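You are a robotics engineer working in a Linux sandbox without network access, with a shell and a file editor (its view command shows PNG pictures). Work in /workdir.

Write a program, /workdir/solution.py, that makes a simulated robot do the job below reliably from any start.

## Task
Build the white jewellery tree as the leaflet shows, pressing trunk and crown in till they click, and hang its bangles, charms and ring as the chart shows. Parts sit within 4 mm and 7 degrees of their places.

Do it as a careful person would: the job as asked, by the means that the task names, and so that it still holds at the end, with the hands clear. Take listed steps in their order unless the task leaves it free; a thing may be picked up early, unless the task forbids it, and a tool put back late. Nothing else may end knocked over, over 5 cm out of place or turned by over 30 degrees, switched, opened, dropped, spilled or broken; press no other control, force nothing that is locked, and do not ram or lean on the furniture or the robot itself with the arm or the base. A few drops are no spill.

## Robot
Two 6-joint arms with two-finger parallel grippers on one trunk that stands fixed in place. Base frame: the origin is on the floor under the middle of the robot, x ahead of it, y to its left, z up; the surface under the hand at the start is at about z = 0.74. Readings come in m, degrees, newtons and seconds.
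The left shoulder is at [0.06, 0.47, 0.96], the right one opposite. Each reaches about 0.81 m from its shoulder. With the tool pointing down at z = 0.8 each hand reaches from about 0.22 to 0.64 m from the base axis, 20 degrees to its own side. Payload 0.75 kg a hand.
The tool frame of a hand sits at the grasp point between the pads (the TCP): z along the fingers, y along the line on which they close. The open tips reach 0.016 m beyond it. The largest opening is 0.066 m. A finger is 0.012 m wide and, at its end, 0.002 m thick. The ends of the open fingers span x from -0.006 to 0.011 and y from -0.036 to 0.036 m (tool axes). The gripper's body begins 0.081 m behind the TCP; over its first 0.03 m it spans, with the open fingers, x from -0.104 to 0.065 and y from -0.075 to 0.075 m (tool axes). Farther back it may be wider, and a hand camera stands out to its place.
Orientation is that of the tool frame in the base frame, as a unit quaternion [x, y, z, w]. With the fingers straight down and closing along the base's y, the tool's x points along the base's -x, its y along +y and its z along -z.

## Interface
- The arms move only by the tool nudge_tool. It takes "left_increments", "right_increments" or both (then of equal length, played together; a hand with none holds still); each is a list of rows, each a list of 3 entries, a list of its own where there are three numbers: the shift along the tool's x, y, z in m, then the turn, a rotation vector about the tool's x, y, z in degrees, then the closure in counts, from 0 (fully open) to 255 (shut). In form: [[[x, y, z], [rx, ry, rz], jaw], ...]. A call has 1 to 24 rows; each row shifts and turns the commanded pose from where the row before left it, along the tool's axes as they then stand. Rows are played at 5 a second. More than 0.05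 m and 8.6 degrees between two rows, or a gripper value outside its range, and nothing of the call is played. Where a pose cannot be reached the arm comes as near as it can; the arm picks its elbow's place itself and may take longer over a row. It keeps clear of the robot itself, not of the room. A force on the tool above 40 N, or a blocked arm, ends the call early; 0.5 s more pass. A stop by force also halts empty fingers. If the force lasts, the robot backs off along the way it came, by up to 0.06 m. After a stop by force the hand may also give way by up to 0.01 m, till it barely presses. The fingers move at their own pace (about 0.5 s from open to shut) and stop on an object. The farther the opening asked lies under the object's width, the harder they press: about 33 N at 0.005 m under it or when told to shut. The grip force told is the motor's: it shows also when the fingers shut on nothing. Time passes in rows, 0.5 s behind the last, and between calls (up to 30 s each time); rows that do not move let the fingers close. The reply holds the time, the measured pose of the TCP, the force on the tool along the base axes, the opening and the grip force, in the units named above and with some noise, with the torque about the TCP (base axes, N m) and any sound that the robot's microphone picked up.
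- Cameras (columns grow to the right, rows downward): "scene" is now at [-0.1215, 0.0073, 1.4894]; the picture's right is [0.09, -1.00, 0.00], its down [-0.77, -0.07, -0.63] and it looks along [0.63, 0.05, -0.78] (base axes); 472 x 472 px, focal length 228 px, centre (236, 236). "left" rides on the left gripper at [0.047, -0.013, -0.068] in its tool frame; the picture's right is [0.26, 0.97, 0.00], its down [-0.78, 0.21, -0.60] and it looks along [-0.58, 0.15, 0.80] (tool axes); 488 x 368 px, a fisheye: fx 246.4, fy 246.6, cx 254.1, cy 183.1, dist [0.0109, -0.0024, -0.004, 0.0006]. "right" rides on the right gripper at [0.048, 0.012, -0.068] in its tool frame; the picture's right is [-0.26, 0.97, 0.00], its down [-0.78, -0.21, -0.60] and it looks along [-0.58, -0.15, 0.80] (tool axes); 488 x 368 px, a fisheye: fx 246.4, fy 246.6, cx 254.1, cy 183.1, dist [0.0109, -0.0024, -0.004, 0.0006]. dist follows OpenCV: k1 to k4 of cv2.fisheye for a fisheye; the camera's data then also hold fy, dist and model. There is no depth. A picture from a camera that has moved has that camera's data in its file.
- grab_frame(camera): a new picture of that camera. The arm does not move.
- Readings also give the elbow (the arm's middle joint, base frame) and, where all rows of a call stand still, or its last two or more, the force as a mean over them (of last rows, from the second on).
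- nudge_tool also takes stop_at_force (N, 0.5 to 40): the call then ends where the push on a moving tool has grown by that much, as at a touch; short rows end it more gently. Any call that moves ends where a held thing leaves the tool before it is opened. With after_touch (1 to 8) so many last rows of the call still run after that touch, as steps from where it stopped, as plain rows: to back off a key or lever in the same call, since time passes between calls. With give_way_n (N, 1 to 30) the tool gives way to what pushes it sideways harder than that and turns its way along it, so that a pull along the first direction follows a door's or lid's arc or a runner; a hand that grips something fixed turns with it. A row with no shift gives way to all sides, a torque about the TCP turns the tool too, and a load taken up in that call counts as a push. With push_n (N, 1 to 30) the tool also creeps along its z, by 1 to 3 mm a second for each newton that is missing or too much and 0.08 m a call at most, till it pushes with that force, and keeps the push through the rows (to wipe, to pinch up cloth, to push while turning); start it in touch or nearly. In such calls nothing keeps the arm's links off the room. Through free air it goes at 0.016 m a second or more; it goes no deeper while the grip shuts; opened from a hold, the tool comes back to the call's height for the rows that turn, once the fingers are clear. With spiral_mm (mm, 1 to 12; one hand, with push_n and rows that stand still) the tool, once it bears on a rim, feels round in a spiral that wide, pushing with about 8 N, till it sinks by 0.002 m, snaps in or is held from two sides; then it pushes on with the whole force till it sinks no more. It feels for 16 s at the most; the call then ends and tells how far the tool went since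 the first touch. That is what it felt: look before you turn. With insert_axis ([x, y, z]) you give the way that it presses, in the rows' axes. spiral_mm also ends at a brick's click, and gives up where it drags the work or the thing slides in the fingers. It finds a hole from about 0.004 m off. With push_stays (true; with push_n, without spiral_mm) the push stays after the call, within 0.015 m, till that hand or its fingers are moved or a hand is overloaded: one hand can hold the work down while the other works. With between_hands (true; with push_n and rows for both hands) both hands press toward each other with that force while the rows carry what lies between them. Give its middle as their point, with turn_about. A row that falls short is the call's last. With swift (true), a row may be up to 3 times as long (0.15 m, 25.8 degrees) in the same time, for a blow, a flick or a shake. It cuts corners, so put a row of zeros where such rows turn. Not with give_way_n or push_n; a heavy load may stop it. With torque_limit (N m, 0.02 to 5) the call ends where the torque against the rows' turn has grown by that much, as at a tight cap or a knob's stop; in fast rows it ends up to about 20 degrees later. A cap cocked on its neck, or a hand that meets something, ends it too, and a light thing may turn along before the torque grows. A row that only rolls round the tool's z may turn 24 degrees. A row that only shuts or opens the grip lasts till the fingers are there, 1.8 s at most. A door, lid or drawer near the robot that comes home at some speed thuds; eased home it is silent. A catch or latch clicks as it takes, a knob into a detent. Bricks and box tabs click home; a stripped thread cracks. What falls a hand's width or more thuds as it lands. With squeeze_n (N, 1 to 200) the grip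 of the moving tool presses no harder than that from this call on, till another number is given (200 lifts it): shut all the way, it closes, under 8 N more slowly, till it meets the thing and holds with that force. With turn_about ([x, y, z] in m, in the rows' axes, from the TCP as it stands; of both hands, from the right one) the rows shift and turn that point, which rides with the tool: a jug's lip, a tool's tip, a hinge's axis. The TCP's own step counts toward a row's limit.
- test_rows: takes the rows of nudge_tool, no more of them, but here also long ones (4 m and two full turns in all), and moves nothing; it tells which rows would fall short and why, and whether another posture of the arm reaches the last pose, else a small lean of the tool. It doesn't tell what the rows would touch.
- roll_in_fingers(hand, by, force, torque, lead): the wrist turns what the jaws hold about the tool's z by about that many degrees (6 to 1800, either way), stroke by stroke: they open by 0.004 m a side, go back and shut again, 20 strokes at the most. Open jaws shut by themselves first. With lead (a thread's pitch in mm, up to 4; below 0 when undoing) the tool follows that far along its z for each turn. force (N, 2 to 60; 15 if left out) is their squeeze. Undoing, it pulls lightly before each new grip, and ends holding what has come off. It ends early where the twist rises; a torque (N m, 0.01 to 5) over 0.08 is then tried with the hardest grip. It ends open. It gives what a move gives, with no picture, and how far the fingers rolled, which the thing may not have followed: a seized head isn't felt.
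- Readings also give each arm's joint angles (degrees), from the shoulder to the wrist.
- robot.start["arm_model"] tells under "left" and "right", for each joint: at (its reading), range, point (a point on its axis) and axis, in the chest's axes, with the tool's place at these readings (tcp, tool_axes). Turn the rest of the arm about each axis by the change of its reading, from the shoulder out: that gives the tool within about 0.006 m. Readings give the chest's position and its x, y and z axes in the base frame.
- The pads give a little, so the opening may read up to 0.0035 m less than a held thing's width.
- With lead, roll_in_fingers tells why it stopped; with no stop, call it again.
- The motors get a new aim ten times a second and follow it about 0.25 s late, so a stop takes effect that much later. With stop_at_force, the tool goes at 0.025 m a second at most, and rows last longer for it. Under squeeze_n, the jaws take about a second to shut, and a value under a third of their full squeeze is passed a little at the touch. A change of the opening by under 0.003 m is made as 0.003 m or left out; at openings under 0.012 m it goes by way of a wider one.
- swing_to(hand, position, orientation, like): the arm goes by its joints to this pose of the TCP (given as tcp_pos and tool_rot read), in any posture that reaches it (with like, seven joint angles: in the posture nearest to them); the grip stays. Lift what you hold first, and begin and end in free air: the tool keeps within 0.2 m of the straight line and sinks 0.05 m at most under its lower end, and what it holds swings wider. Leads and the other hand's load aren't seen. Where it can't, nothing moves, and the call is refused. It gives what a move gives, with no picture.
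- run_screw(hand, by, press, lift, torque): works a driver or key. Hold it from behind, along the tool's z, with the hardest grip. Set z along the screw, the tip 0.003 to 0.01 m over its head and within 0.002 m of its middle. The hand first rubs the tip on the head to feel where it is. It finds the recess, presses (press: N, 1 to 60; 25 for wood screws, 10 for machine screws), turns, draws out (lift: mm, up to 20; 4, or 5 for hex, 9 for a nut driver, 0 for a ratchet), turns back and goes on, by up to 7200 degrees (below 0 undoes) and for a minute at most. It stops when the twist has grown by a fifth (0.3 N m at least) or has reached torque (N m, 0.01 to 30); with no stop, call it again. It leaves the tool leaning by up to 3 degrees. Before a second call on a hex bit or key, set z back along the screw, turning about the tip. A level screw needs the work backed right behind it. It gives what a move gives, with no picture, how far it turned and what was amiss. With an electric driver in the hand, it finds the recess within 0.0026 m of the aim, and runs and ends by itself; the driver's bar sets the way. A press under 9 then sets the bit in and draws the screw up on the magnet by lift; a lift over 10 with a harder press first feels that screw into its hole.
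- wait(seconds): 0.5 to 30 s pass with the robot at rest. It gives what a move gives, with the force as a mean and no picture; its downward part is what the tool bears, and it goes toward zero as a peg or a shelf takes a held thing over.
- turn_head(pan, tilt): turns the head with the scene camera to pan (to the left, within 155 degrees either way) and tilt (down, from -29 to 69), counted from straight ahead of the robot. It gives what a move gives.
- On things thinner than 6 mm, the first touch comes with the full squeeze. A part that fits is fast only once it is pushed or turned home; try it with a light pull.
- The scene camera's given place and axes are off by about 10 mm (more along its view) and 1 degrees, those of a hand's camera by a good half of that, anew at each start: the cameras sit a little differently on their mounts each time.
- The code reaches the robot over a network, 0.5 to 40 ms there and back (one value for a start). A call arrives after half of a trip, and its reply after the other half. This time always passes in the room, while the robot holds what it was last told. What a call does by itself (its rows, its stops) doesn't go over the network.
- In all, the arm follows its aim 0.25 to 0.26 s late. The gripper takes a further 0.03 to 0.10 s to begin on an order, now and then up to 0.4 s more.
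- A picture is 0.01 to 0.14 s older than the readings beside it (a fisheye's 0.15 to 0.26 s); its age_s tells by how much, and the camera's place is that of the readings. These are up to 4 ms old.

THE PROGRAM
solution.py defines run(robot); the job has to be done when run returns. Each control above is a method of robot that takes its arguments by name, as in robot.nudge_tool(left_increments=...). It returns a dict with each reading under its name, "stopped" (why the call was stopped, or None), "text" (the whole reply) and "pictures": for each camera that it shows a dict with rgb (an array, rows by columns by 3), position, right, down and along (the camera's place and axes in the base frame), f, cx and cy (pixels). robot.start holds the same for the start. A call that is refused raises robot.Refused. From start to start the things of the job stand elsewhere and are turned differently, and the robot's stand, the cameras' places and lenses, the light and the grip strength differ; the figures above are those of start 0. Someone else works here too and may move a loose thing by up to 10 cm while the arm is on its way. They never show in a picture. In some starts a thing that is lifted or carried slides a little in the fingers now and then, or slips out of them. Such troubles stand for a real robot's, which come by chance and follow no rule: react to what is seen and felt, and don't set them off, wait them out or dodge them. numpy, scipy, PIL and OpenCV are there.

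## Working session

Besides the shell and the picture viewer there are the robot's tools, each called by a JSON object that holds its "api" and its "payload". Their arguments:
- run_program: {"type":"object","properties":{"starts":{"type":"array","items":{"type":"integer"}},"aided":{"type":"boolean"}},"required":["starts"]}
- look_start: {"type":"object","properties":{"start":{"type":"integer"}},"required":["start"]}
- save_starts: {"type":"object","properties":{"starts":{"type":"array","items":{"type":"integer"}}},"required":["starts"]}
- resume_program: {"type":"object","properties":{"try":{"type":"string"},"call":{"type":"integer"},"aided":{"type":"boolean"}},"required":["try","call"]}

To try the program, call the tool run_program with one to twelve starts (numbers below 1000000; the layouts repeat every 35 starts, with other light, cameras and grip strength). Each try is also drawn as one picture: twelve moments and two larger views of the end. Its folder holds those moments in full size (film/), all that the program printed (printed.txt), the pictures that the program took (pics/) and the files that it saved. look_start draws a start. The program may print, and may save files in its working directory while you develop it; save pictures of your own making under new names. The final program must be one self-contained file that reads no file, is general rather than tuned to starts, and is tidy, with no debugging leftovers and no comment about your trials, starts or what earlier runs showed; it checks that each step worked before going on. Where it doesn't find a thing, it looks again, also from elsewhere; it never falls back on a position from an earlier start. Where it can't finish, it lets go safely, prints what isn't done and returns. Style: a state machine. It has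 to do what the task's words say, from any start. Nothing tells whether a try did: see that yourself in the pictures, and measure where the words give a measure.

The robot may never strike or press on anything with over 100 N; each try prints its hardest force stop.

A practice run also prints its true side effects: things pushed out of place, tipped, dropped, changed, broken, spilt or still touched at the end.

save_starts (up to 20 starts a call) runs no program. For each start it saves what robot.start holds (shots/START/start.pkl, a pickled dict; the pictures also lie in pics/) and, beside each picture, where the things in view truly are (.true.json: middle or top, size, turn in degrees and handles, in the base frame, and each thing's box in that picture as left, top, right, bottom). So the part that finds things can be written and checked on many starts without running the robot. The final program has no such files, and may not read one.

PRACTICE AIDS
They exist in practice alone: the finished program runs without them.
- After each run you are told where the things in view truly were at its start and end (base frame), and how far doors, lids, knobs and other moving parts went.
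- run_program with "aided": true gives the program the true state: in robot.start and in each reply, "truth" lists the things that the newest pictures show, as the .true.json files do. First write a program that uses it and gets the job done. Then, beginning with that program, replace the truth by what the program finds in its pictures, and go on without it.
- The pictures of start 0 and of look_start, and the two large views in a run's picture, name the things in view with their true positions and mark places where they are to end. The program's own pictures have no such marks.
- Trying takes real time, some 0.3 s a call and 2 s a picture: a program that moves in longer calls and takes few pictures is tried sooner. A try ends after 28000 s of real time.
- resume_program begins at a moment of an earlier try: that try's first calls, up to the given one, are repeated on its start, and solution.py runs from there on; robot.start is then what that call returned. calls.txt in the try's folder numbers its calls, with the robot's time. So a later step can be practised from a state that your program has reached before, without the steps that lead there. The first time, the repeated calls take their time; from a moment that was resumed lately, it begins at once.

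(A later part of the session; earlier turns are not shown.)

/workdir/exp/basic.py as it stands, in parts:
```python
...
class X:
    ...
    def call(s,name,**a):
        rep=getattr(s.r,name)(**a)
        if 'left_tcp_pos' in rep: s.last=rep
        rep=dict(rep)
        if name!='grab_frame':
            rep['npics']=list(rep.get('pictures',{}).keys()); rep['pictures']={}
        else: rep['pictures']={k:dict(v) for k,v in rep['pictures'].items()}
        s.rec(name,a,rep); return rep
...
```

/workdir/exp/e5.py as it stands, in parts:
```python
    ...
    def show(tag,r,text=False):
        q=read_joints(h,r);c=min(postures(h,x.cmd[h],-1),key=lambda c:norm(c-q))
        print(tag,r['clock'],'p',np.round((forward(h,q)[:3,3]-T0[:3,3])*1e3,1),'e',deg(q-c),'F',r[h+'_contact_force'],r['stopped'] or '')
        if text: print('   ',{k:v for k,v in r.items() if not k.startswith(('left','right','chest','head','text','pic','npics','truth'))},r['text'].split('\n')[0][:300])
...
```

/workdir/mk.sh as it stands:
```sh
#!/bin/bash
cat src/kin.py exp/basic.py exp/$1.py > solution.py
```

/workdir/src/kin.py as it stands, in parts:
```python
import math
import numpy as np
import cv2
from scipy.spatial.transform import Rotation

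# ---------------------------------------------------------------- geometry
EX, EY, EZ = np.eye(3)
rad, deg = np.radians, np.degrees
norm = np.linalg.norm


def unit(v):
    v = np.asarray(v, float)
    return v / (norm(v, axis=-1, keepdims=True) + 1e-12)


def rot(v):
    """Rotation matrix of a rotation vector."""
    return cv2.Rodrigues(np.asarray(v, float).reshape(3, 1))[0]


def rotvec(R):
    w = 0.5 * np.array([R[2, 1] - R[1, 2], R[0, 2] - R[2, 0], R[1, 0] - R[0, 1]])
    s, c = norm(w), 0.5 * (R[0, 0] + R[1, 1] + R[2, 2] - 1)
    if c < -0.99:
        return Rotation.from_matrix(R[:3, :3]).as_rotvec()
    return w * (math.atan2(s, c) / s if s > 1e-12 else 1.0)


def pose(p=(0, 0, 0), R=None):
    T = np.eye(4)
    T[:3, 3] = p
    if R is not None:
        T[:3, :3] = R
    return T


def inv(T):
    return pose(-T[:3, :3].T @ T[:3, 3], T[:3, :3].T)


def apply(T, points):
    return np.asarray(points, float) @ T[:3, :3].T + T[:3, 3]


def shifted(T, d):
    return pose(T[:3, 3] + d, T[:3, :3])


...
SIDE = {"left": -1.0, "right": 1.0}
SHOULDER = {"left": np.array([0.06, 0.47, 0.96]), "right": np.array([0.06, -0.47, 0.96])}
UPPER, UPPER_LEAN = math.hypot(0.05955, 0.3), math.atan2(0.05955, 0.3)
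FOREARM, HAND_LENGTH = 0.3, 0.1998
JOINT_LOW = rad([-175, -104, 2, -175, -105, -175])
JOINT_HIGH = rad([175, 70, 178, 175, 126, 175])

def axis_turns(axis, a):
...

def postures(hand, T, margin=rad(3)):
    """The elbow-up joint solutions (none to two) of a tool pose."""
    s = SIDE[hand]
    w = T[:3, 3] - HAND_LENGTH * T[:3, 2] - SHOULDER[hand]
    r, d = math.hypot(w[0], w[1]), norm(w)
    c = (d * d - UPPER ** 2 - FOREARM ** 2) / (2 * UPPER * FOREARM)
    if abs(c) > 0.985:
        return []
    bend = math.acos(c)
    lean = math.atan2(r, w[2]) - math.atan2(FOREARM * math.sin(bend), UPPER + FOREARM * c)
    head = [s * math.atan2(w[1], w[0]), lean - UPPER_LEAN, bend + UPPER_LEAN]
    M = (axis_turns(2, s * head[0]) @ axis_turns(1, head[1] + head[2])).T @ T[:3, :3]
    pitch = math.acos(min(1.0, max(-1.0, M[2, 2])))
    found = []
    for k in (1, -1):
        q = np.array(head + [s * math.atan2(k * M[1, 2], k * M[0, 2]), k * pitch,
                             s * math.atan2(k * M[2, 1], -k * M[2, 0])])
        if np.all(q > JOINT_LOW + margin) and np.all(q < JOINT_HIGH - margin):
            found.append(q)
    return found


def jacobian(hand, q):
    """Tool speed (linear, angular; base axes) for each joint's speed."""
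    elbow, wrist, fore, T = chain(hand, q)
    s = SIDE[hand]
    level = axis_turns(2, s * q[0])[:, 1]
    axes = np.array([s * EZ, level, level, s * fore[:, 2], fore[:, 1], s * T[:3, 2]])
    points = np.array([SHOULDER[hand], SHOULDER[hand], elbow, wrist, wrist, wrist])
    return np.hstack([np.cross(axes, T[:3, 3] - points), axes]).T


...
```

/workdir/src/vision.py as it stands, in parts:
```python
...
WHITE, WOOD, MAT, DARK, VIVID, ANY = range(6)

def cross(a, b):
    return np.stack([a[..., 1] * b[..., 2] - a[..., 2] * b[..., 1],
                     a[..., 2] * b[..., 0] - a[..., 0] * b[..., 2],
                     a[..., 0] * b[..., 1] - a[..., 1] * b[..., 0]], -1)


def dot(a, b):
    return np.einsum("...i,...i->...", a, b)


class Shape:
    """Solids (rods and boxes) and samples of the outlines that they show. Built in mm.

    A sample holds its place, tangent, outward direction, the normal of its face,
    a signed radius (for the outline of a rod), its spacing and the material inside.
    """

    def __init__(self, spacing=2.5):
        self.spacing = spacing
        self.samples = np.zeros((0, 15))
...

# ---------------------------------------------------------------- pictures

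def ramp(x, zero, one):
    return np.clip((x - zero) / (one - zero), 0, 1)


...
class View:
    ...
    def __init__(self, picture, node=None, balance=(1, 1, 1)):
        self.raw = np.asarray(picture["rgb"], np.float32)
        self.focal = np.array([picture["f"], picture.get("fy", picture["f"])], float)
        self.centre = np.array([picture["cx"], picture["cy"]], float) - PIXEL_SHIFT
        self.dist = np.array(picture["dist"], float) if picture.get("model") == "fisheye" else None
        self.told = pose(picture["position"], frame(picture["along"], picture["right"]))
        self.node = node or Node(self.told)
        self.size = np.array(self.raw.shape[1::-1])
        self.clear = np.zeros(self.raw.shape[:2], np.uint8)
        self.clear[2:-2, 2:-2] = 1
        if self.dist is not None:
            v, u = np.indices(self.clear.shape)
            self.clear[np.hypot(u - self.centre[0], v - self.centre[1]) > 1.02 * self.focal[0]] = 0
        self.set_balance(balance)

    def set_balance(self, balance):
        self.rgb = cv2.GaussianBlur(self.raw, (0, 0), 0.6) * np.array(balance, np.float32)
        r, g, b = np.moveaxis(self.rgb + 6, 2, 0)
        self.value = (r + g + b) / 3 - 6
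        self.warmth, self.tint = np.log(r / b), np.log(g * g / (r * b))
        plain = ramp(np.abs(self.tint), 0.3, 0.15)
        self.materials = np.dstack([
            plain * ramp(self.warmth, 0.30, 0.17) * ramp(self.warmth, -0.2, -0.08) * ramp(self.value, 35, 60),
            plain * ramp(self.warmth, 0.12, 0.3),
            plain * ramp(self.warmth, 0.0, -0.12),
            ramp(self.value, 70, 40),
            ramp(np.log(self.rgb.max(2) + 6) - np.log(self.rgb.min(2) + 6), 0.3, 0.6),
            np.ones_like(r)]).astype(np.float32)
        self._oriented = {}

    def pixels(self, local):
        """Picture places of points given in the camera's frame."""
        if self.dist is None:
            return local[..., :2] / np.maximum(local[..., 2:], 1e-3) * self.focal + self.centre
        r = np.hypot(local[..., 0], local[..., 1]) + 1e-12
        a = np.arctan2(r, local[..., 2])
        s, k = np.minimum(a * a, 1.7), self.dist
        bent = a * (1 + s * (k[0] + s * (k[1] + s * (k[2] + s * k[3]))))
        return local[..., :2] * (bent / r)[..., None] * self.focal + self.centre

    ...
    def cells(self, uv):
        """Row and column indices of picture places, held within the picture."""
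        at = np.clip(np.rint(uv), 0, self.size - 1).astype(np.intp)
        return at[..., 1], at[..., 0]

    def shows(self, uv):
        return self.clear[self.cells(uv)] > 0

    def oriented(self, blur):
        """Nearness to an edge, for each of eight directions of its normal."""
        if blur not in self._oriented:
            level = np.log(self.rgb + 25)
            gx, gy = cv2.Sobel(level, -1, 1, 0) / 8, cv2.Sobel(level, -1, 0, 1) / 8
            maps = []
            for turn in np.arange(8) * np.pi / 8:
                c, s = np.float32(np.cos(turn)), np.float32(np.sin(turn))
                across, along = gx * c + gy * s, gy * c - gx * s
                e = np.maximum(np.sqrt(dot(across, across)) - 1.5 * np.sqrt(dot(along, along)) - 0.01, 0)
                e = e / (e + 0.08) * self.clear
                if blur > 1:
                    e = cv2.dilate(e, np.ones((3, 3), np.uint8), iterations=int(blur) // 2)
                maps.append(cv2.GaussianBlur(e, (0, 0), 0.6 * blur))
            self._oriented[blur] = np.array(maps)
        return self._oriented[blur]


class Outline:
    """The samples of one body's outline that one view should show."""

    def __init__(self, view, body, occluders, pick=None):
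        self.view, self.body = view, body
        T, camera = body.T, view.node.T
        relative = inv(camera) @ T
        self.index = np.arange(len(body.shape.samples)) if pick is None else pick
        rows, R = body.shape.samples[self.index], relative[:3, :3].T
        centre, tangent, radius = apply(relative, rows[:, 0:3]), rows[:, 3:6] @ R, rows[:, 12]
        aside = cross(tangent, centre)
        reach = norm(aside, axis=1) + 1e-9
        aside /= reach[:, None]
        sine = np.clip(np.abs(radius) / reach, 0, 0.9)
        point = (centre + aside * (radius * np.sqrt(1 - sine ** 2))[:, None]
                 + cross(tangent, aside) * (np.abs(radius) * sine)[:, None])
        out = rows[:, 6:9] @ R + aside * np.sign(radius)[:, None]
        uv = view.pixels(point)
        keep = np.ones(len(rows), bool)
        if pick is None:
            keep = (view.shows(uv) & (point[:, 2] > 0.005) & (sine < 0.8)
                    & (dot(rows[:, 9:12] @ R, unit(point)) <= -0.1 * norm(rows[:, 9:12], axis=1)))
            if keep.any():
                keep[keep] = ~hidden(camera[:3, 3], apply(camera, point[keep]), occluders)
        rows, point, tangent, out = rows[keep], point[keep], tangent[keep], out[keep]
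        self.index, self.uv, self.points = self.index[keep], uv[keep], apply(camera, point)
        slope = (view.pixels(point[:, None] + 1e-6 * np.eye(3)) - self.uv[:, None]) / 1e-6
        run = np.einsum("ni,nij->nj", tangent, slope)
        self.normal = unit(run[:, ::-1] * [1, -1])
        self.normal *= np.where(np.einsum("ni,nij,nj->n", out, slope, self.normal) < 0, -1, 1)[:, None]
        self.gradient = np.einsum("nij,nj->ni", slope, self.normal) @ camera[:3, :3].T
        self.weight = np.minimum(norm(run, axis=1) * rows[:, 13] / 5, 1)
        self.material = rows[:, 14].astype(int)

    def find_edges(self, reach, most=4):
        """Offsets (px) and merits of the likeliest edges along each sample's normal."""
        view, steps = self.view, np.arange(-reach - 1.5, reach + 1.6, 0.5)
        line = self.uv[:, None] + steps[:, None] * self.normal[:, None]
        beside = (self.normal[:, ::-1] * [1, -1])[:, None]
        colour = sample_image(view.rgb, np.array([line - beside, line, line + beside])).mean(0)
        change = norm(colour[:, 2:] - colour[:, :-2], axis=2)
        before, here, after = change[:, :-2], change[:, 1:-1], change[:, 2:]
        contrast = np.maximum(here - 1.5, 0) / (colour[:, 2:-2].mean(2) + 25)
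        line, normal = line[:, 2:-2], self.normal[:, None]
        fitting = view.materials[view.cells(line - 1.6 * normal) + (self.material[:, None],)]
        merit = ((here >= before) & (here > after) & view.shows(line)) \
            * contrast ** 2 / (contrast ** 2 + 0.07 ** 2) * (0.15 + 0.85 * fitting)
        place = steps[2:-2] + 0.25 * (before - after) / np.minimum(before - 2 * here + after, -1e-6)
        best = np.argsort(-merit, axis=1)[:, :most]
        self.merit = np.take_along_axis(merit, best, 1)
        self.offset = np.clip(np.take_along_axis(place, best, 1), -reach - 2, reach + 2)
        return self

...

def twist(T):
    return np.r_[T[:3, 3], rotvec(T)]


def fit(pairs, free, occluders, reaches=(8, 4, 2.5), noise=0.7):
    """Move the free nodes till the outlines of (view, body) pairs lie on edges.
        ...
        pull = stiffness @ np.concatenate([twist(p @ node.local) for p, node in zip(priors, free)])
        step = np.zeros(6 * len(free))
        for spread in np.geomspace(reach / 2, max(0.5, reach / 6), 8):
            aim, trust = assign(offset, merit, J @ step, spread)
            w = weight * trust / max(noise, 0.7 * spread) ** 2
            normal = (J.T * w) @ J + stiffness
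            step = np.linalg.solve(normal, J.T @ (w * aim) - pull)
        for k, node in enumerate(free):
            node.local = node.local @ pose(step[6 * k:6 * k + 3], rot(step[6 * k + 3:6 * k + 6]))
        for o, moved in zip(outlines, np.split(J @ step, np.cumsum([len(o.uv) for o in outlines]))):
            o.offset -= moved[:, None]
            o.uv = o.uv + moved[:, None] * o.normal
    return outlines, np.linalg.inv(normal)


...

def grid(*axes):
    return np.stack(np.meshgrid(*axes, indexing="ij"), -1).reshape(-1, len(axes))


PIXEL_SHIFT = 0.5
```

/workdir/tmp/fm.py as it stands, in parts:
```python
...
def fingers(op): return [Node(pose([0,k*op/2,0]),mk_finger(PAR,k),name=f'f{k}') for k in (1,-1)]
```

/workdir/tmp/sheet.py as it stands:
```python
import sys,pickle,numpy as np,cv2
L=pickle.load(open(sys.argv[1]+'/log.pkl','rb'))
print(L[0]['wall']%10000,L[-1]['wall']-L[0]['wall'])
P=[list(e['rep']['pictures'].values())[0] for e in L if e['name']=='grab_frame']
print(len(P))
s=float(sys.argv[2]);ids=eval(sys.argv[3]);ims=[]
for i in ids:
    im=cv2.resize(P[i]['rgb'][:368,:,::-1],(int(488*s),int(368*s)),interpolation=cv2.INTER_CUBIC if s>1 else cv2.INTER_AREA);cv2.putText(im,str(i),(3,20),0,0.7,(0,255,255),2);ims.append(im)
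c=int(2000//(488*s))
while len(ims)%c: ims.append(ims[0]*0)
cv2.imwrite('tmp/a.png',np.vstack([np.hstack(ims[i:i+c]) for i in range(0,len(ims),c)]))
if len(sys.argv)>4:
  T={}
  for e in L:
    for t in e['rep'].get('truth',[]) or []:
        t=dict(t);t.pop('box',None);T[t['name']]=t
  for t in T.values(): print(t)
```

```bash
cd /workdir; cat $(ls -d runs/* | tail -1)/out.txt
```

```text
swing 7.3 p [ -0.7  -0.2 109. ] e [ 0.03  1.06 -0.26  0.3   0.38 -0.2 ] F [2.7, 2.1, 1.8] 
swing(0, 0, 60) 8.2 p [-0.8 -1.1 56.6] e [ 0.04  0.3  -0.26  0.69  0.79 -0.47] F [1.8, 1.2, 2.1] 
swing(0, 0, 62) 8.9 p [ 0.1 -1.8 55.6] e [-0.09  0.57 -0.08  0.2   0.28 -0.05] F [0.2, 1.5, 1.8] 
swing(2, 0, 62) 9.7 p [-0.4 -1.7 55. ] e [0.08 0.34 0.39 0.17 0.19 0.01] F [-4.8, -4.9, 2.8] 
swing(2, 2, 62) 10.4 p [-1.2 -1.7 51.7] e [0.02 0.39 0.8  0.04 0.13 0.07] F [-7.2, -8.5, 1.5] 
swing(0, 0, 80) 11.1 p [-4.1 -5.3 47.7] e [-0.    2.54  0.52 -0.02  0.13  0.1 ] F [-1.1, -2.0, -3.0] 
swing(0, 0, 40) 12.0 p [ 0.2 -1.6 36.8] e [-0.07  0.3  -0.25  0.78  0.64 -0.53] F [1.4, 2.5, 2.9] 
free(0, 0, 80) 12.7 p [-5.  -6.5 43. ] e [ 0.01  2.86  0.71 -0.2   0.14  0.32] F [-1.3, -0.2, -4.2] 
free(0, 0, 40) 13.4 p [-0.7 -2.1 37.6] e [ 0.02  0.08 -0.05  0.56  0.86 -0.18] F [1.5, 2.3, 3.6] 
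free(30, 0, 40) 14.2 p [23.5 -2.8 31.1] e [ 0.32 -0.06  1.39 -0.61  0.06  0.81] F [-8.1, -9.4, 1.1] 
free(0, 0, 40) 14.9 p [-1.6 -4.1  7.1] e [-0.08  3.44 -1.18  1.26  0.95 -1.04] F [6.9, 10.3, -5.7] 
free(0, 30, 40) 15.6 p [-0.9 24.3 30. ] e [-0.28  0.33  0.86  0.34 -0.02 -0.23] F [-6.8, -10.9, 1.8] 
free(0, 0, 40) 16.3 p [-5.3 -3.   8.5] e [ 0.28  3.01 -0.59  0.71  0.91 -0.39] F [7.2, 9.7, -4.4] 
free(0, 0, 0) 17.3 p [-2.8 -0.4 -5.1] e [ 0.26  0.37 -0.04  0.48  0.59 -0.16] F [1.2, 1.0, 2.5] 
press(0, 0, -10) 18.4 p [ -3.   -1.4 -15.3] e [ 0.22  0.29  0.15  0.59  0.59 -0.4 ] F [-0.7, -0.1, 3.3] 
press(0, 0, -20) 19.5 p [ -2.1  -0.6 -19.4] e [ 0.18 -0.3   0.3   0.64  0.43 -0.63] F [-4.8, -5.4, 9.2] 
press(0, 0, -30) 20.6 p [ -0.4   1.1 -19.7] e [ 0.15 -1.23  0.49  0.03  0.26 -0.14] F [-7.3, -8.1, 15.3] 
press(0, 0, -40) 21.8 p [  2.5   5.4 -20. ] e [ 0.14 -1.75 -0.07  0.23  0.06 -0.48] F [-3.6, -4.9, 16.2] 
press(0, 0, -50) 22.9 p [  4.8   7.9 -20.1] e [ 0.09 -2.58 -0.13  0.24 -0.1  -0.51] F [-4.8, -4.8, 20.6] 
press(0, 0, -60) 24.0 p [  7.3  10.9 -20.4] e [ 0.09 -3.29 -0.27 -0.64 -0.17  0.28] F [-4.1, -5.5, 24.9] 
press(0, 0, -70) 25.1 p [  8.4  12.7 -19.9] e [ 0.19 -4.4   0.11 -1.7   0.04  1.36] F [-5.2, -6.5, 28.0] 
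side(5, 0, -70) 26.0 p [ 14.4  13.6 -20.4] e [ 0.13 -4.11 -0.3  -1.09 -0.15  0.68] F [-6.0, -6.1, 27.5] 
side(10, 0, -70) 27.0 p [ 18.3  14.3 -20. ] e [ 0.26 -4.16 -0.24 -0.94 -0.12  0.57] F [-6.6, -8.4, 29.2] 
side(20, 0, -70) 27.9 p [ 28.9  14.4 -19.9] e [ 0.16 -4.05 -0.26 -1.34 -0.51  0.92] F [-7.1, -7.2, 28.5] 
side(0, 0, -70) 28.8 p [ 15.5  18.3 -20.7] e [-0.14 -2.91 -2.35 -0.55 -0.52 -0.09] F [4.0, 6.0, 23.4] 
side(0, 5, -70) 29.7 p [ 12.4  20.8 -20.5] e [-0.12 -3.55 -1.2  -0.8  -0.67  0.23] F [-3.7, -6.4, 28.3] 
side(0, 10, -70) 30.7 p [ 10.8  23.8 -20.2] e [-0.13 -3.98 -0.41 -1.27 -0.78  0.81] F [-6.4, -8.9, 27.4] 
side(0, 20, -70) 31.6 p [ 11.5  34.2 -20. ] e [-0.19 -3.8  -0.63 -1.08 -0.91  0.5 ] F [-6.2, -9.3, 26.8] 
side(0, 0, -70) 32.5 p [ 12.7  20.2 -20.7] e [ 0.25 -2.95 -2.36 -0.05 -0.08 -0.58] F [4.2, 6.7, 23.5] 
up(0, 0, 0) 33.4 p [ -2.8   1.9 -19.1] e [ 0.29  2.33 -0.98 -0.55 -0.2   0.33] F [6.7, 8.8, -2.3] 
STOP stopped in row 6 (right hand): the force on the tool changed by as much as was asked; the commanded pose now lies on the row's line, as far along as the tool got
stop(0, 0, -80) 35.1 p [ -1.5   1.6 -19.3] e [  0.19  -7.91   2.18  22.68   3.1  -23.17] F [-0.1, -2.0, 1.0] stopped in row 6 (right hand): the force on the tool changed by as much as was asked; the commanded pose now lies on the row's line, as far along as the tool got
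    {'stopped': "stopped in row 6 (right hand): the force on the tool changed by as much as was asked; the commanded pose now lies on the row's line, as far along as the tool got", 'clock': 35.1, 'stopped in row 6 (right hand)': "the force on the tool changed by as much as was asked; the commanded pose now lies on the row's line, as far along as the tool got"} clock: 35.1
up(0, 0, 40) 36.0 p [-2.9 -1.  24.8] e [ 0.13  1.36  0.04 -0.14 -0.09  0.29] F [6.1, 8.6, -3.8] 
swing 36.9 p [-1.9 -0.5 -4.5] e [ 0.11  0.33  0.05  0.48  0.17 -0.35] F [0.7, 1.2, 1.6] 
push 41.4 p [ -0.    1.8 -19.9] e [ 0.1   2.53 -0.29 -7.74 -1.86  7.65] F [-7.2, -6.9, 13.8] 
    {'stopped': None, 'clock': 41.4} clock: 41.4
wait 42.9 p [  0.9   1.5 -19.9] e [-0.02  2.58 -0.34 -7.72 -2.03  7.63] F [-6.5, -5.7, 13.7] 
up(0, 0, 40) 44.0 p [-4.7 -7.6 -2.9] e [-0.1   3.91 -0.26  0.67  0.38 -0.33] F [-0.9, -1.9, -4.3] 
swing 44.9 p [  0.8  -1.8 -13.9] e [-0.02  0.48 -0.46  0.8   0.85 -0.49] F [1.9, 2.1, 2.4] 
spiral 58.2 p [  9.  -10.6 -20. ] e [ -1.52   0.73   1.6  -10.08  -3.14   9.22] F [4.0, 5.2, 10.4] 
    {'stopped': None, 'clock': 58.2, 'the right tool went since the first touch': [0.008, -0.0087, -0.0002]} clock: 58.2
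.5086, -0.0105, 0.7901]
right_tool_rot: [-0.276, 0.877, 0.119, 0.375]
right_contact_force: [4.0, 5.2, 10.4]
right_mean force: [-0.75, -0.56, 10.97]
right_ft_torque: [-0.09, -0.05, -0.13]
right_opening: 0.0
right_grip_force: 23.0
right_joint angles: [48.7, 48.7, 0.0, 79.3, -56.6, 11.7, 65.6]
right_elbow: [0.235, -0.2713, 1.113]
right joints allow a turn about the tool's z of: [110.0, -240.0]
the right tool went since the first touch: [0.008, -0.0087, -0.0002]
chest position: [-0.0002, 0.0, 0.9601]
chest axes: [[1.0, 0.0, 0.0002], [0.0, 1.0, 0.0], [-0.0002, 0.0, 1.0]]
head pan, tilt: [5.6, 56.9]
wait 59.8 p [  8.8 -10.7 -20.1] e [ -1.52   0.72   1.66 -10.2   -3.17   9.29] F [3.5, 5.4, 9.7] 
sync 60.5 p [  8.9 -10.8 -20.1] e [-0.07  0.06 -0.09  0.26 -0.03 -0.57] F [-2.9, -1.6, 9.0] 
up(0, 0, 40) 61.4 p [-5.5 -8.9  1.9] e [-0.13  2.96  0.96 -1.   -0.49  0.83] F [-0.5, -1.2, -4.6] 
swing 62.3 p [-1.6 -4.8 -8.1] e [-0.1   0.37  0.5   0.25  0.35 -0.15] F [-2.3, -4.9, 4.4] 
```

```bash
cd /workdir
cp src/vision.py tmp/vision_old.py; cp src/kin.py tmp/kin_old.py
python3 - <<'E'
s=open('src/kin.py').read()
a=s.index('def postures(');b=s.index('def jacobian(')
s=s[:a]+'''def postures(hand, T):
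    """Both elbow-up joint solutions of tool poses, and how far each is from a limit (rad)."""
    s = SIDE[hand]
    w = T[..., :3, 3] - HAND_LENGTH * T[..., :3, 2] - SHOULDER[hand]
    c = (dot(w, w) - UPPER ** 2 - FOREARM ** 2) / (2 * UPPER * FOREARM)
    bend = np.arccos(np.clip(c, -1, 1))
    lean = (np.arctan2(np.hypot(w[..., 0], w[..., 1]), w[..., 2])
            - np.arctan2(FOREARM * np.sin(bend), UPPER + FOREARM * c))
    heading = np.arctan2(w[..., 1], w[..., 0])
    M = np.swapaxes(axis_turns(2, heading) @ axis_turns(1, lean + bend), -1, -2) @ T[..., :3, :3]
    q = np.stack([np.stack([s * heading, lean - UPPER_LEAN, bend + UPPER_LEAN,
                            s * np.arctan2(k * M[..., 1, 2], k * M[..., 0, 2]),
                            k * np.arccos(np.clip(M[..., 2, 2], -1, 1)),
                            s * np.arctan2(k * M[..., 2, 1], -k * M[..., 2, 0])], -1) for k in (1, -1)], -2)
    return q, np.minimum(q - JOINT_LOW, JOINT_HIGH - q).min(-1)


'''+s[b:]
s=s.replace("JOINT_LOW = rad([-175, -104, 2, -175, -105, -175])\nJOINT_HIGH = rad([175, 70, 178, 175, 126, 175])","JOINT_LOW = rad([-60, -95, 26, -172, -100, -172])\nJOINT_HIGH = rad([100, 67, 172, 172, 120, 172])")
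s=s.replace('''def rot(v):''','''def cross(a, b):
    return np.stack([a[..., 1] * b[..., 2] - a[..., 2] * b[..., 1],
                     a[..., 2] * b[..., 0] - a[..., 0] * b[..., 2],
                     a[..., 0] * b[..., 1] - a[..., 1] * b[..., 0]], -1)


def dot(a, b):
    return np.einsum("...i,...i->...", a, b)


def grid(*axes):
    return np.stack(np.meshgrid(*axes, indexing="ij"), -1).reshape(-1, len(axes))


def ramp(x, zero, one):
    return np.clip((x - zero) / (one - zero), 0, 1)


def rot(v):''')
s=s.replace('''def shifted(T, d):
    return pose(T[:3, 3] + d, T[:3, :3])
''','''def apply_each(poses, points):
    return points @ np.swapaxes(poses[:, :3, :3], 1, 2) + poses[:, None, :3, 3]


def shifted(T, d):
    d = np.asarray(d, float)
    step = np.zeros(d.shape[:-1] + (4, 4))
    step[..., :3, 3] = d
    return T + step


def backed(T, distance):
    """Tool poses drawn back along their fingers."""
    return shifted(T, -distance * T[..., :3, 2])


def twist(T):
    return np.r_[T[:3, 3], rotvec(T)]


def untwist(v):
    return pose(v[:3], rot(v[3:6]))
''')
s=s.replace("import math\nimport numpy as np\nimport cv2\nfrom scipy.spatial.transform import Rotation\n","import itertools\nimport math\n\nimport cv2\nimport numpy as np\nfrom scipy import ndimage\nfrom scipy.sparse.csgraph import dijkstra\nfrom scipy.spatial import ConvexHull, cKDTree\nfrom scipy.spatial.transform import Rotation\n")
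s=s.replace("norm = np.linalg.norm\n","norm = np.linalg.norm\nrandom = np.random.default_rng(1)\n")
open('src/kin.py','w').write(s)
E
cat > src/shapes.py <<'E'


# ------------------------------------------------------------ shape models

(ANY, WHITE, WOOD, DARK, SILVER, GOLD, RED, ORANGE, YELLOW, GREEN, TEAL, BLUE, PURPLE) = range(13)


class Shape:
    """Solids (rods, tubes, boxes) and samples of the outlines that they show. Built in mm.

    A sample holds its place, tangent, outward direction, the normal of its face, a signed
    radius (on the outline of a rod), its spacing, the material inside, and whether it shows
    only against the background. The beads are spheres that fill the rods and tubes.
    """

    def __init__(self, material=WHITE, spacing=2.5):
        self.material, self.spacing = material, spacing
        self.samples = np.zeros((0, 16))
        self.rods = np.zeros((0, 9))
        self.boxes = np.zeros((0, 6))
        self.beads = np.zeros((0, 4))

    def _sample(self, places, tangent, spacing, out=0, face=0, radius=0, material=None, rim=False):
        rows = np.zeros((len(places), 16))
        rows[:, 0:3], rows[:, 3:6], rows[:, 6:9], rows[:, 9:12] = places / 1e3, tangent, out, face
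        rows[:, 12], rows[:, 13], rows[:, 15] = radius / 1e3, spacing / 1e3, rim
        rows[:, 14] = self.material if material is None else material
        self.samples = np.vstack([self.samples, rows])

    def _along(self, a, b):
        n = max(2, int(min(norm(b - a) / self.spacing + 0.437, 60)))
        return (np.arange(n) + 0.5) / n, norm(b - a) / n

    def fill(self, places, radii):
        self.beads = np.vstack([self.beads, np.c_[places, radii * np.ones(len(places))] / 1e3])

    def line(self, a, b, out, face=0, material=None):
        a, b = np.array(a, float), np.array(b, float)
        s, spacing = self._along(a, b)
        self._sample(a + s[:, None] * (b - a), unit(b - a), spacing, out, face, material=material)

    def circle(self, centre, radius, face=0, outward=1, rim=False, count=20):
        """A circle about z; with outward -1 it is the mouth of a bore."""
        out = compass(count)
        self._sample(centre + radius * out, cross(EZ, out), 2 * np.pi * radius / count,
                     outward * out, face, rim=rim)

    def rod(self, a, b, ra, rb=None, flat_ends=False):
        a, b, rb = np.array(a, float), np.array(b, float), ra if rb is None else rb
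        self.rods = np.vstack([self.rods, np.r_[a, b, ra, rb, 0] / 1e3])
        s, spacing = self._along(a, b)
        for side in (1, -1):
            self._sample(a + s[:, None] * (b - a), unit(b - a), spacing, radius=side * (ra + s * (rb - ra)))
        inset = min(0.5, 0.6 * ra / norm(b - a)) if flat_ends else 0
        s = np.linspace(inset, 1 - inset, 2 + int(norm(b - a) / max(ra, 4)))
        self.fill(a + s[:, None] * (b - a), ra + s * (rb - ra))

    def drum(self, low, high, ra, rb):
        """An upright rod with flat ends."""
        self.rod(low * EZ, high * EZ, ra, rb, flat_ends=True)
        self.circle(low * EZ, ra)
        self.circle(high * EZ, rb)

    def ball(self, centre, radius):
        turn = np.arange(6)[:, None] * 2.4
        height = (np.arange(6)[:, None] + 0.5) / 6
        tangents = np.hstack([np.sqrt(1 - height ** 2) * np.hstack([np.cos(turn), np.sin(turn)]), height])
        for side in (1, -1):
            self._sample(np.tile(np.array(centre, float), (6, 1)), tangents, 0.8 * radius, radius=side * radius)

    def limb(self, points, first, last):
        """A chain of rods that tapers from the first radius to a round tip."""
        radii = np.linspace(first, last, len(points))
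        for k in range(len(points) - 1):
            self.rod(points[k], points[k + 1], radii[k], radii[k + 1])
        self.ball(points[-1], last)

    def band(self, outer, inner, width):
        """A short tube about z."""
        self.rods = np.vstack([self.rods, np.r_[-width / 2 * EZ, width / 2 * EZ, outer, outer, inner] / 1e3])
        wall = (outer - inner) / 2
        for side in (1, -1):
            self._sample(np.outer([-0.3, 0, 0.3], width * EZ), EZ, width / 3, radius=side * outer)
            for radius, outward in ((outer, 1), (inner, -1)):
                self.circle(side * width / 2 * EZ, radius, side * EZ, outward, True, 24 + int(outer))
        for z in (wall - width / 2, 0, width / 2 - wall):
            self.fill(compass(int(1.3 * outer)) * (inner + wall) + z * EZ, wall + 0.3)

    def hoop(self, radius, wire):
        """A ring of round wire about z."""
        out = compass(24)
        self.rods = np.vstack([self.rods, np.c_[radius * out, radius * np.roll(out, 1, 0),
                                                np.tile([0.9 * wire, 0.9 * wire, 0], (24, 1))] / 1e3])
        self.fill(radius * out, wire)
        out = compass(40)
        for side in (1, -1):
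            self._sample(radius * out, cross(EZ, out), np.pi * radius / 20, radius=side * wire)

    def peg(self, half_x, half_y, length):
        """A square-cut wooden peg under the origin."""
        self.block(0, 0, half_x, half_y, -length, 0, ANY, top=False)
        self.outline((0, 0, -length), half_x, half_y, material=ANY, face=-EZ)
        self.fill(np.outer([half_x - length, -half_x], EZ), half_y)

    def outline(self, centre, half_x, half_y, yaw=0.0, outward=1, material=None, face=EZ):
        """A level rectangle; with outward -1 it is the mouth of a hole."""
        R = rot(EZ * rad(yaw))
        for u, v, hu, hv in ((R[:, 0], R[:, 1], half_x, half_y), (R[:, 1], R[:, 0], half_y, half_x)):
            for side in (1, -1):
                middle = np.array(centre) + side * hu * u
                self.line(middle - hv * v, middle + hv * v, outward * side * u, face, material)

    def box(self, x, y, half_x, half_y, low, high):
        self.boxes = np.vstack([self.boxes, np.r_[x, y, (low + high) / 2, half_x, half_y, (high - low) / 2] / 1e3])

    def block(self, x, y, half_x, half_y, low, high, material=None, top=True, sides=True):
        self.box(x, y, half_x, half_y, low, high)
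        if top:
            self.outline((x, y, high), half_x, half_y, material=material)
        for u, v, hu, hv in ((EX, EY, half_x, half_y), (EY, EX, half_y, half_x)) if sides else ():
            for side in (1, -1):
                middle = np.array([x, y, low]) + side * hu * u
                self.line(middle - hv * v, middle + hv * v, -EZ, side * u, material)
                for end in (1, -1):
                    corner = middle + end * hv * v
                    self.line(corner, corner + EZ * (high - low), end * v, side * u, material)


def compass(count):
    """Level directions, evenly spread."""
    turn = np.arange(count)[:, None] * 2 * np.pi / count
    return np.cos(turn) * EX + np.sin(turn) * EY


class Node:
    """A frame whose pose in its parent is known to within a covariance; it may carry a shape."""

    def __init__(self, local, shape=None, parent=None):
        self.local, self.shape, self.parent = local.copy(), shape, parent
        self.cov = None

    @property
    def T(self):
        return self.local if self.parent is None else self.parent.T @ self.local

    @property
    def beads(self):
        return np.c_[apply(self.T, self.shape.beads[:, :3]), self.shape.beads[:, 3]]

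    @property
    def middle(self):
        return apply(self.T, self.shape.beads[:, :3].mean(0))

    def doubt(self, mm, degrees):
        self.cov = np.diag(np.r_[np.ones(3) * mm / 1e3, rad(np.ones(3) * degrees)] ** 2 + 1e-12)
        return self

    def attach(self, parent):
        self.local = self.T if parent is None else inv(parent.T) @ self.T
        self.parent = parent

    def lineage(self):
        return [self] + (self.parent.lineage() if self.parent else [])


def hidden(eye, points, bodies, shrink=0.0004):
    """Which of the points lie behind a solid of the bodies, seen from the eye."""
    out = np.zeros(len(points), bool)
    for body in bodies:
        back = inv(body.T)
        o = apply(back, eye)
        d = (points - eye) @ back[:3, :3].T
        rods, boxes = body.shape.rods, body.shape.boxes
        dd = dot(d, d)[:, None]
        if len(rods):
            centre, axis = (rods[:, 0:3] + rods[:, 3:6]) / 2 - o, rods[:, 3:6] - rods[:, 0:3]
            half = norm(axis, axis=1) / 2
            i, k = np.nonzero(dot(centre, centre) - (d @ centre.T) ** 2 / dd < half ** 2 + rods[:, 6:8].max(1) ** 2)
            if len(i):
                axis, c, ray, h = axis[k] / (2 * half[k, None]), centre[k], d[i], half[k] - shrink
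                h0, dh = -dot(c, axis), dot(ray, axis) + 1e-12
                t1, t2 = (-h - h0) / dh, (h - h0) / dh
                low, high = np.maximum(np.minimum(t1, t2), 0), np.minimum(np.maximum(t1, t2), 1)
                p0, dp = -c - h0[:, None] * axis, ray - dh[:, None] * axis
                t = np.clip(-dot(p0, dp) / (dot(dp, dp) + 1e-12), low, high)
                radius = rods[k, 6] + (rods[k, 7] - rods[k, 6]) * (0.5 + (h0 + t * dh) / (2 * half[k]))
                widest = np.maximum(norm(p0 + low[:, None] * dp, axis=1), norm(p0 + high[:, None] * dp, axis=1))
                out[i[(low < high) & (norm(p0 + t[:, None] * dp, axis=1) < radius - shrink)
                      & (widest > rods[k, 8] + shrink)]] = True
        if len(boxes):
            centre, half = boxes[:, :3] - o, boxes[:, 3:] - shrink
            i, k = np.nonzero(dot(centre, centre) - (d @ centre.T) ** 2 / dd < dot(half, half))
            t1, t2 = (centre[k] - half[k]) / (d[i] + 1e-12), (centre[k] + half[k]) / (d[i] + 1e-12)
            low, high = np.minimum(t1, t2).max(1), np.maximum(t1, t2).min(1)
            out[i[np.maximum(low, 0) < np.minimum(high, 1)]] = True
    return out


# ------------------------------------------------------------- the gripper

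def prism(profile):
    """Corners (m) of a solid given as (x, z, lowest y, highest y) in mm."""
    return np.array([(x, y, z) for x, z, low, high in profile for y in (low, high)]) / 1e3


FINGER = prism([(-2.6, 15.5, 0, 2), (8.8, 15.5, 0, 2), (-21.5, -38, 5.4, 26), (19.5, -38, 5.4, 26)])
KNUCKLE = prism([(x, z, 5.4, 27) for x, z in
                 ((-22, -38), (18, -38), (24, -41.5), (27.5, -48), (27.5, -56), (22, -82), (-28, -82), (-28, -52))])
RAIL = prism([(x, z, -75, 75) for x in (-24, 22) for z in (-81, -103)])
HOUSING = prism([(x, z, -40, 40) for x in (-32, 28) for z in (-100, -165)])
BRACKET = prism([(x, z, -23, 23) for x, z in ((-30, -112), (-101, -93), (-112, -117), (-73, -137), (-30, -137))])
LENS_BOX = prism([(x, z, 0, 30) for x, z in ((30, -103), (66, -103), (66, -78), (52, -62), (40, -66))])
MOUNT = {"left": pose([0.0474, -0.0126, -0.0673], rot(rad([-31.156, -23.98, 72.45]))),
         "right": pose([0.0474, 0.0125, -0.0677], rot(rad([-25.70, -33.38, 100.82])))}
FINGER_TIP, PAD_MIDDLE, FULL_OPENING = 0.0155, 0.003, 0.066


def finger_shape(side):
    """The outline that a finger shows to its hand's camera."""
    shape, flip = Shape(DARK, 2), np.array([1, side, 1])
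    shape.line(flip * (6.9, -0.1, 15), flip * (-1.4, -0.1, 15), EZ, -side * EY)
    shape.line(flip * (-1.4, -0.1, 15), flip * (-25.6, 6.7, -51), unit(flip * (-1, -1, 0)))
    back = flip * np.array([(8.5, 1.9, 15), (11.7, 8.8, -1), (14.6, 15.7, -16), (17.1, 21.6, -29)])
    knuckle = [flip * (15.3 + 11.8 * np.sin(a), 26.5, -50.5 + 11.8 * np.cos(a)) for a in rad(np.arange(30, 110, 15))]
    for points, out in ((back, unit(flip)), (knuckle, side * EY)):
        for a, b in itertools.pairwise(points):
            shape.line(a, b, out)
    return shape


def skin(corners, spacing):
    """Points spread over the hull of some corners."""
    weights = np.array([(a, b, 24 - a - b) for a in range(25) for b in range(25 - a)]) / 24
    points = np.vstack([weights @ corners[face] for face in ConvexHull(corners).simplices])
    kept, distance = list(corners), cKDTree(corners).query(points)[0]
    while distance.max() > spacing:
        kept.append(points[distance.argmax()])
        distance = np.minimum(distance, norm(points - kept[-1], axis=1))
    return np.array(kept)


class Gripper:
    """The gripper's bulk in the tool frame: convex pieces, and points on them."""

    def __init__(self, hand):
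        flip = np.array([1, -1, 1])
        pieces = [(FINGER, 1, 0), (FINGER * flip, -1, 0), (KNUCKLE, 1, 1), (KNUCKLE * flip, -1, 1),
                  (RAIL, 0, 3), (HOUSING, 0, 4), (BRACKET, 0, 4), (LENS_BOX * [1, SIDE[hand], 1], 0, 3)]
        self.corners = [(corners, slide) for corners, slide, _ in pieces]
        planes, points = [], []
        for corners, slide, margin in pieces:
            faces = np.unique(ConvexHull(corners).equations.round(6), axis=0)
            planes.append(np.c_[faces[:, :3], faces[:, 3] - margin / 1e3, -faces[:, 1] * slide / 2])
            spread = skin(corners, 0.007 if margin == 0 else 0.014)
            points.append(np.c_[spread, np.tile([margin / 1e3, slide / 2], (len(spread), 1))])
        self.starts = np.cumsum([0] + [len(p) for p in planes[:-1]])
        self.planes, self.points = np.vstack(planes).astype(np.float32), np.vstack(points)

    def beads(self, opening):
        return self.points[:, :4] + np.outer(self.points[:, 4] * opening, [0, 1, 0, 0])

    def pieces(self, opening):
        return [corners + EY * slide * opening / 2 for corners, slide in self.corners]

    def distance(self, points, opening):
        """A lower bound on the distance of points in the tool frame from the gripper."""
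        terms = np.empty((5, len(points)), np.float32)
        terms[:3], terms[3], terms[4] = points.T, 1, opening
        return np.min([(planes @ terms).max(0) for planes in np.split(self.planes, self.starts[1:])], 0)
E
python3 - <<'E'
s=open('/workdir/src/vision.py').read()
s='\n\n'+s[s.index('# ---------------------------------------------------------------- pictures'):]
s=s.replace('''def ramp(x, zero, one):
    return np.clip((x - zero) / (one - zero), 0, 1)
''','''HUES = {GOLD: (41, 9, 0.5), RED: (353, 9, 0.55), ORANGE: (18, 7, 0.62), YELLOW: (46, 9, 0.58),
        GREEN: (138, 18, 0.35), TEAL: (176, 14, 0.4), BLUE: (214, 12, 0.52), PURPLE: (312, 22, 0.35)}


def likeness(rgb, material):
    """How much white-balanced colours look like a material (0 to 1)."""
    if material == ANY:
        return np.ones(rgb.shape[:-1], np.float32)
    r, g, b = np.moveaxis(rgb + 6, -1, 0)
    value = (r + g + b) / 3 - 6
    if material == DARK:
        return ramp(value, 90, 55)
    if material in HUES:
        hue, spread, least = HUES[material]
        hsv = cv2.cvtColor(np.float32(rgb + 2).reshape(-1, 1, 3), cv2.COLOR_RGB2HSV).reshape(rgb.shape)
        return (ramp(np.abs((hsv[..., 0] - hue + 180) % 360 - 180), 1.6 * spread, 0.8 * spread)
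                * ramp(hsv[..., 1], least - 0.1, least + 0.05) * ramp(hsv[..., 2], 15, 35))
    warmth, plain = np.log(r / b), ramp(np.abs(np.log(g * g / (r * b))), 0.3, 0.15)
    if material == WOOD:
        return plain * ramp(warmth, 0.12, 0.3)
    if material == SILVER:
        return plain * ramp(warmth, 0.5, 0.3) * ramp(warmth, -0.25, -0.1)
    return plain * ramp(warmth, 0.30, 0.17) * ramp(warmth, -0.2, -0.08) * ramp(value, 35, 60)
''')
a=s.index('    def set_balance');b=s.index('    def pixels')
s=s[:a]+'''    def set_balance(self, balance):
        self.rgb = cv2.GaussianBlur(np.float32(self.raw), (0, 0), 0.6) * np.float32(balance)
        self._oriented = {}

    def cover(self, corners):
        """Note that the convex hull of some points of the robot blocks the view."""
        local = apply(inv(self.node.T), corners)
        a, b = np.triu_indices(len(local), 1)
        s = np.linspace(0, 1, 9)[:, None, None]
        local = (local[a] + s * (local[b] - local[a])).reshape(-1, 3)
        local = local[local[:, 2] > 0.1 * norm(local, axis=1)]
        if len(local) > 2:
            rim = unit(local[cv2.convexHull(np.float32(local[:, :2] / local[:, 2:]), returnPoints=False)[:, 0]])
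            rim = np.swapaxes(rim + s * (np.roll(rim, -1, 0) - rim), 0, 1).reshape(-1, 3)
            mask, polygon = np.zeros_like(self.clear), [np.int32(np.rint(self.pixels(rim)))]
            cv2.polylines(cv2.fillPoly(mask, polygon, 1), polygon, True, 1, 5)
            self.depth[mask > 0] = np.minimum(self.depth[mask > 0], np.median(norm(local, axis=1)) - 0.03)

'''+s[b:]
s=s.replace('np.asarray(picture["rgb"], np.float32)','np.asarray(picture["rgb"], np.uint8)').replace('- PIXEL_SHIFT','- 0.5')
s=s.replace('''        self.set_balance(balance)
''','''        self.depth = 9 * np.float32(self.clear)
        self.set_balance(balance)
''',1)
s=s.replace('''    def shows(self, uv):
        return self.clear[self.cells(uv)] > 0
''','''    def shows(self, uv, distance):
        """Whether the view is free of the robot at these places, as far as a distance."""
        return self.depth[self.cells(uv)] > distance
''')
s=s.replace("e = e / (e + 0.08) * self.clear","e = e / (e + 0.08) * (self.depth > 0.1)")
s=s.replace("keep = (view.shows(uv) & (point[:, 2] > 0.005) & (sine < 0.8)\n                    & (dot(rows[:, 9:12] @ R, unit(point)) <= -0.1 * norm(rows[:, 9:12], axis=1)))\n            if keep.any():\n                keep[keep]","XX")
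a=s.index('class Outline');b=s.index('    def find_edges')
s=s[:a]+'''class Outline:
    """The samples of one body's outline that one view should show."""

    def __init__(self, view, body, occluders):
        self.view, self.body = view, body
        camera = view.node.T
        relative = inv(camera) @ body.T
        rows, R = body.shape.samples, relative[:3, :3].T
        centre, tangent, radius = apply(relative, rows[:, 0:3]), rows[:, 3:6] @ R, rows[:, 12]
        aside = cross(tangent, centre)
        reach = norm(aside, axis=1) + 1e-9
        aside /= reach[:, None]
        sine = np.clip(np.abs(radius) / reach, 0, 0.9)
        point = (centre + aside * (radius * np.sqrt(1 - sine ** 2))[:, None]
                 + cross(tangent, aside) * (np.abs(radius) * sine)[:, None])
        out = rows[:, 6:9] @ R + aside * np.sign(radius)[:, None]
        uv, distance = view.pixels(point), norm(point, axis=1)
        facing = dot(rows[:, 9:12] @ R, point) / distance
        keep = (view.shows(uv, distance) & (point[:, 2] > 0.005) & (sine < 0.8)
                & np.where(rows[:, 15], facing * dot(out, point) < 0, facing <= -0.1 * norm(rows[:, 9:12], axis=1)))
        if keep.any():
            keep[keep] = ~hidden(camera[:3, 3], apply(camera, point[keep]), occluders)
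        rows, point, tangent, out = rows[keep], point[keep], tangent[keep], out[keep]
        self.index, self.uv, self.distance = np.flatnonzero(keep), uv[keep], distance[keep]
        self.points = apply(camera, point)
        slope = (view.pixels(point[:, None] + 1e-6 * np.eye(3)) - self.uv[:, None]) / 1e-6
        run = np.einsum("ni,nij->nj", tangent, slope)
        self.normal = unit(run[:, ::-1] * [1, -1])
        self.normal *= np.where(np.einsum("ni,nij,nj->n", out, slope, self.normal) < 0, -1, 1)[:, None]
        self.gradient = np.einsum("nij,nj->ni", slope, self.normal) @ camera[:3, :3].T
        self.weight = np.minimum(norm(run, axis=1) * rows[:, 13] / 5, 1)
        self.material = rows[:, 14].astype(int)

'''+s[b:]
s=s.replace('''        line, normal = line[:, 2:-2], self.normal[:, None]
        fitting = view.materials[view.cells(line - 1.6 * normal) + (self.material[:, None],)]
        merit = ((here >= before) & (here > after) & view.shows(line)) \\
            * contrast ** 2 / (contrast ** 2 + 0.07 ** 2) * (0.15 + 0.85 * fitting)
''','''        inside, fitting = colour[:, np.maximum(np.arange(len(steps) - 4) - 1, 0)], np.zeros_like(here)
        for material in np.unique(self.material):
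            fitting[self.material == material] = likeness(inside[self.material == material], material)
        peak = (here >= before) & (here > after) & view.shows(line[:, 2:-2], self.distance[:, None])
        merit = peak * contrast ** 2 / (contrast ** 2 + 0.07 ** 2) * (0.15 + 0.85 * fitting)
''')
s=s.replace('''def twist(T):
    return np.r_[T[:3, 3], rotvec(T)]


''','').replace("pose(step[6 * k:6 * k + 3], rot(step[6 * k + 3:6 * k + 6]))","untwist(step[6 * k:])")
s=s[:s.index('\n\ndef grid(')]
open('/workdir/src/vision.py','w').write(s)
E
python3 tmp/sheet.py runs/007_start13 2 '[5,24]'
```

```text
4581.223979949951 148.1500825881958
40
```

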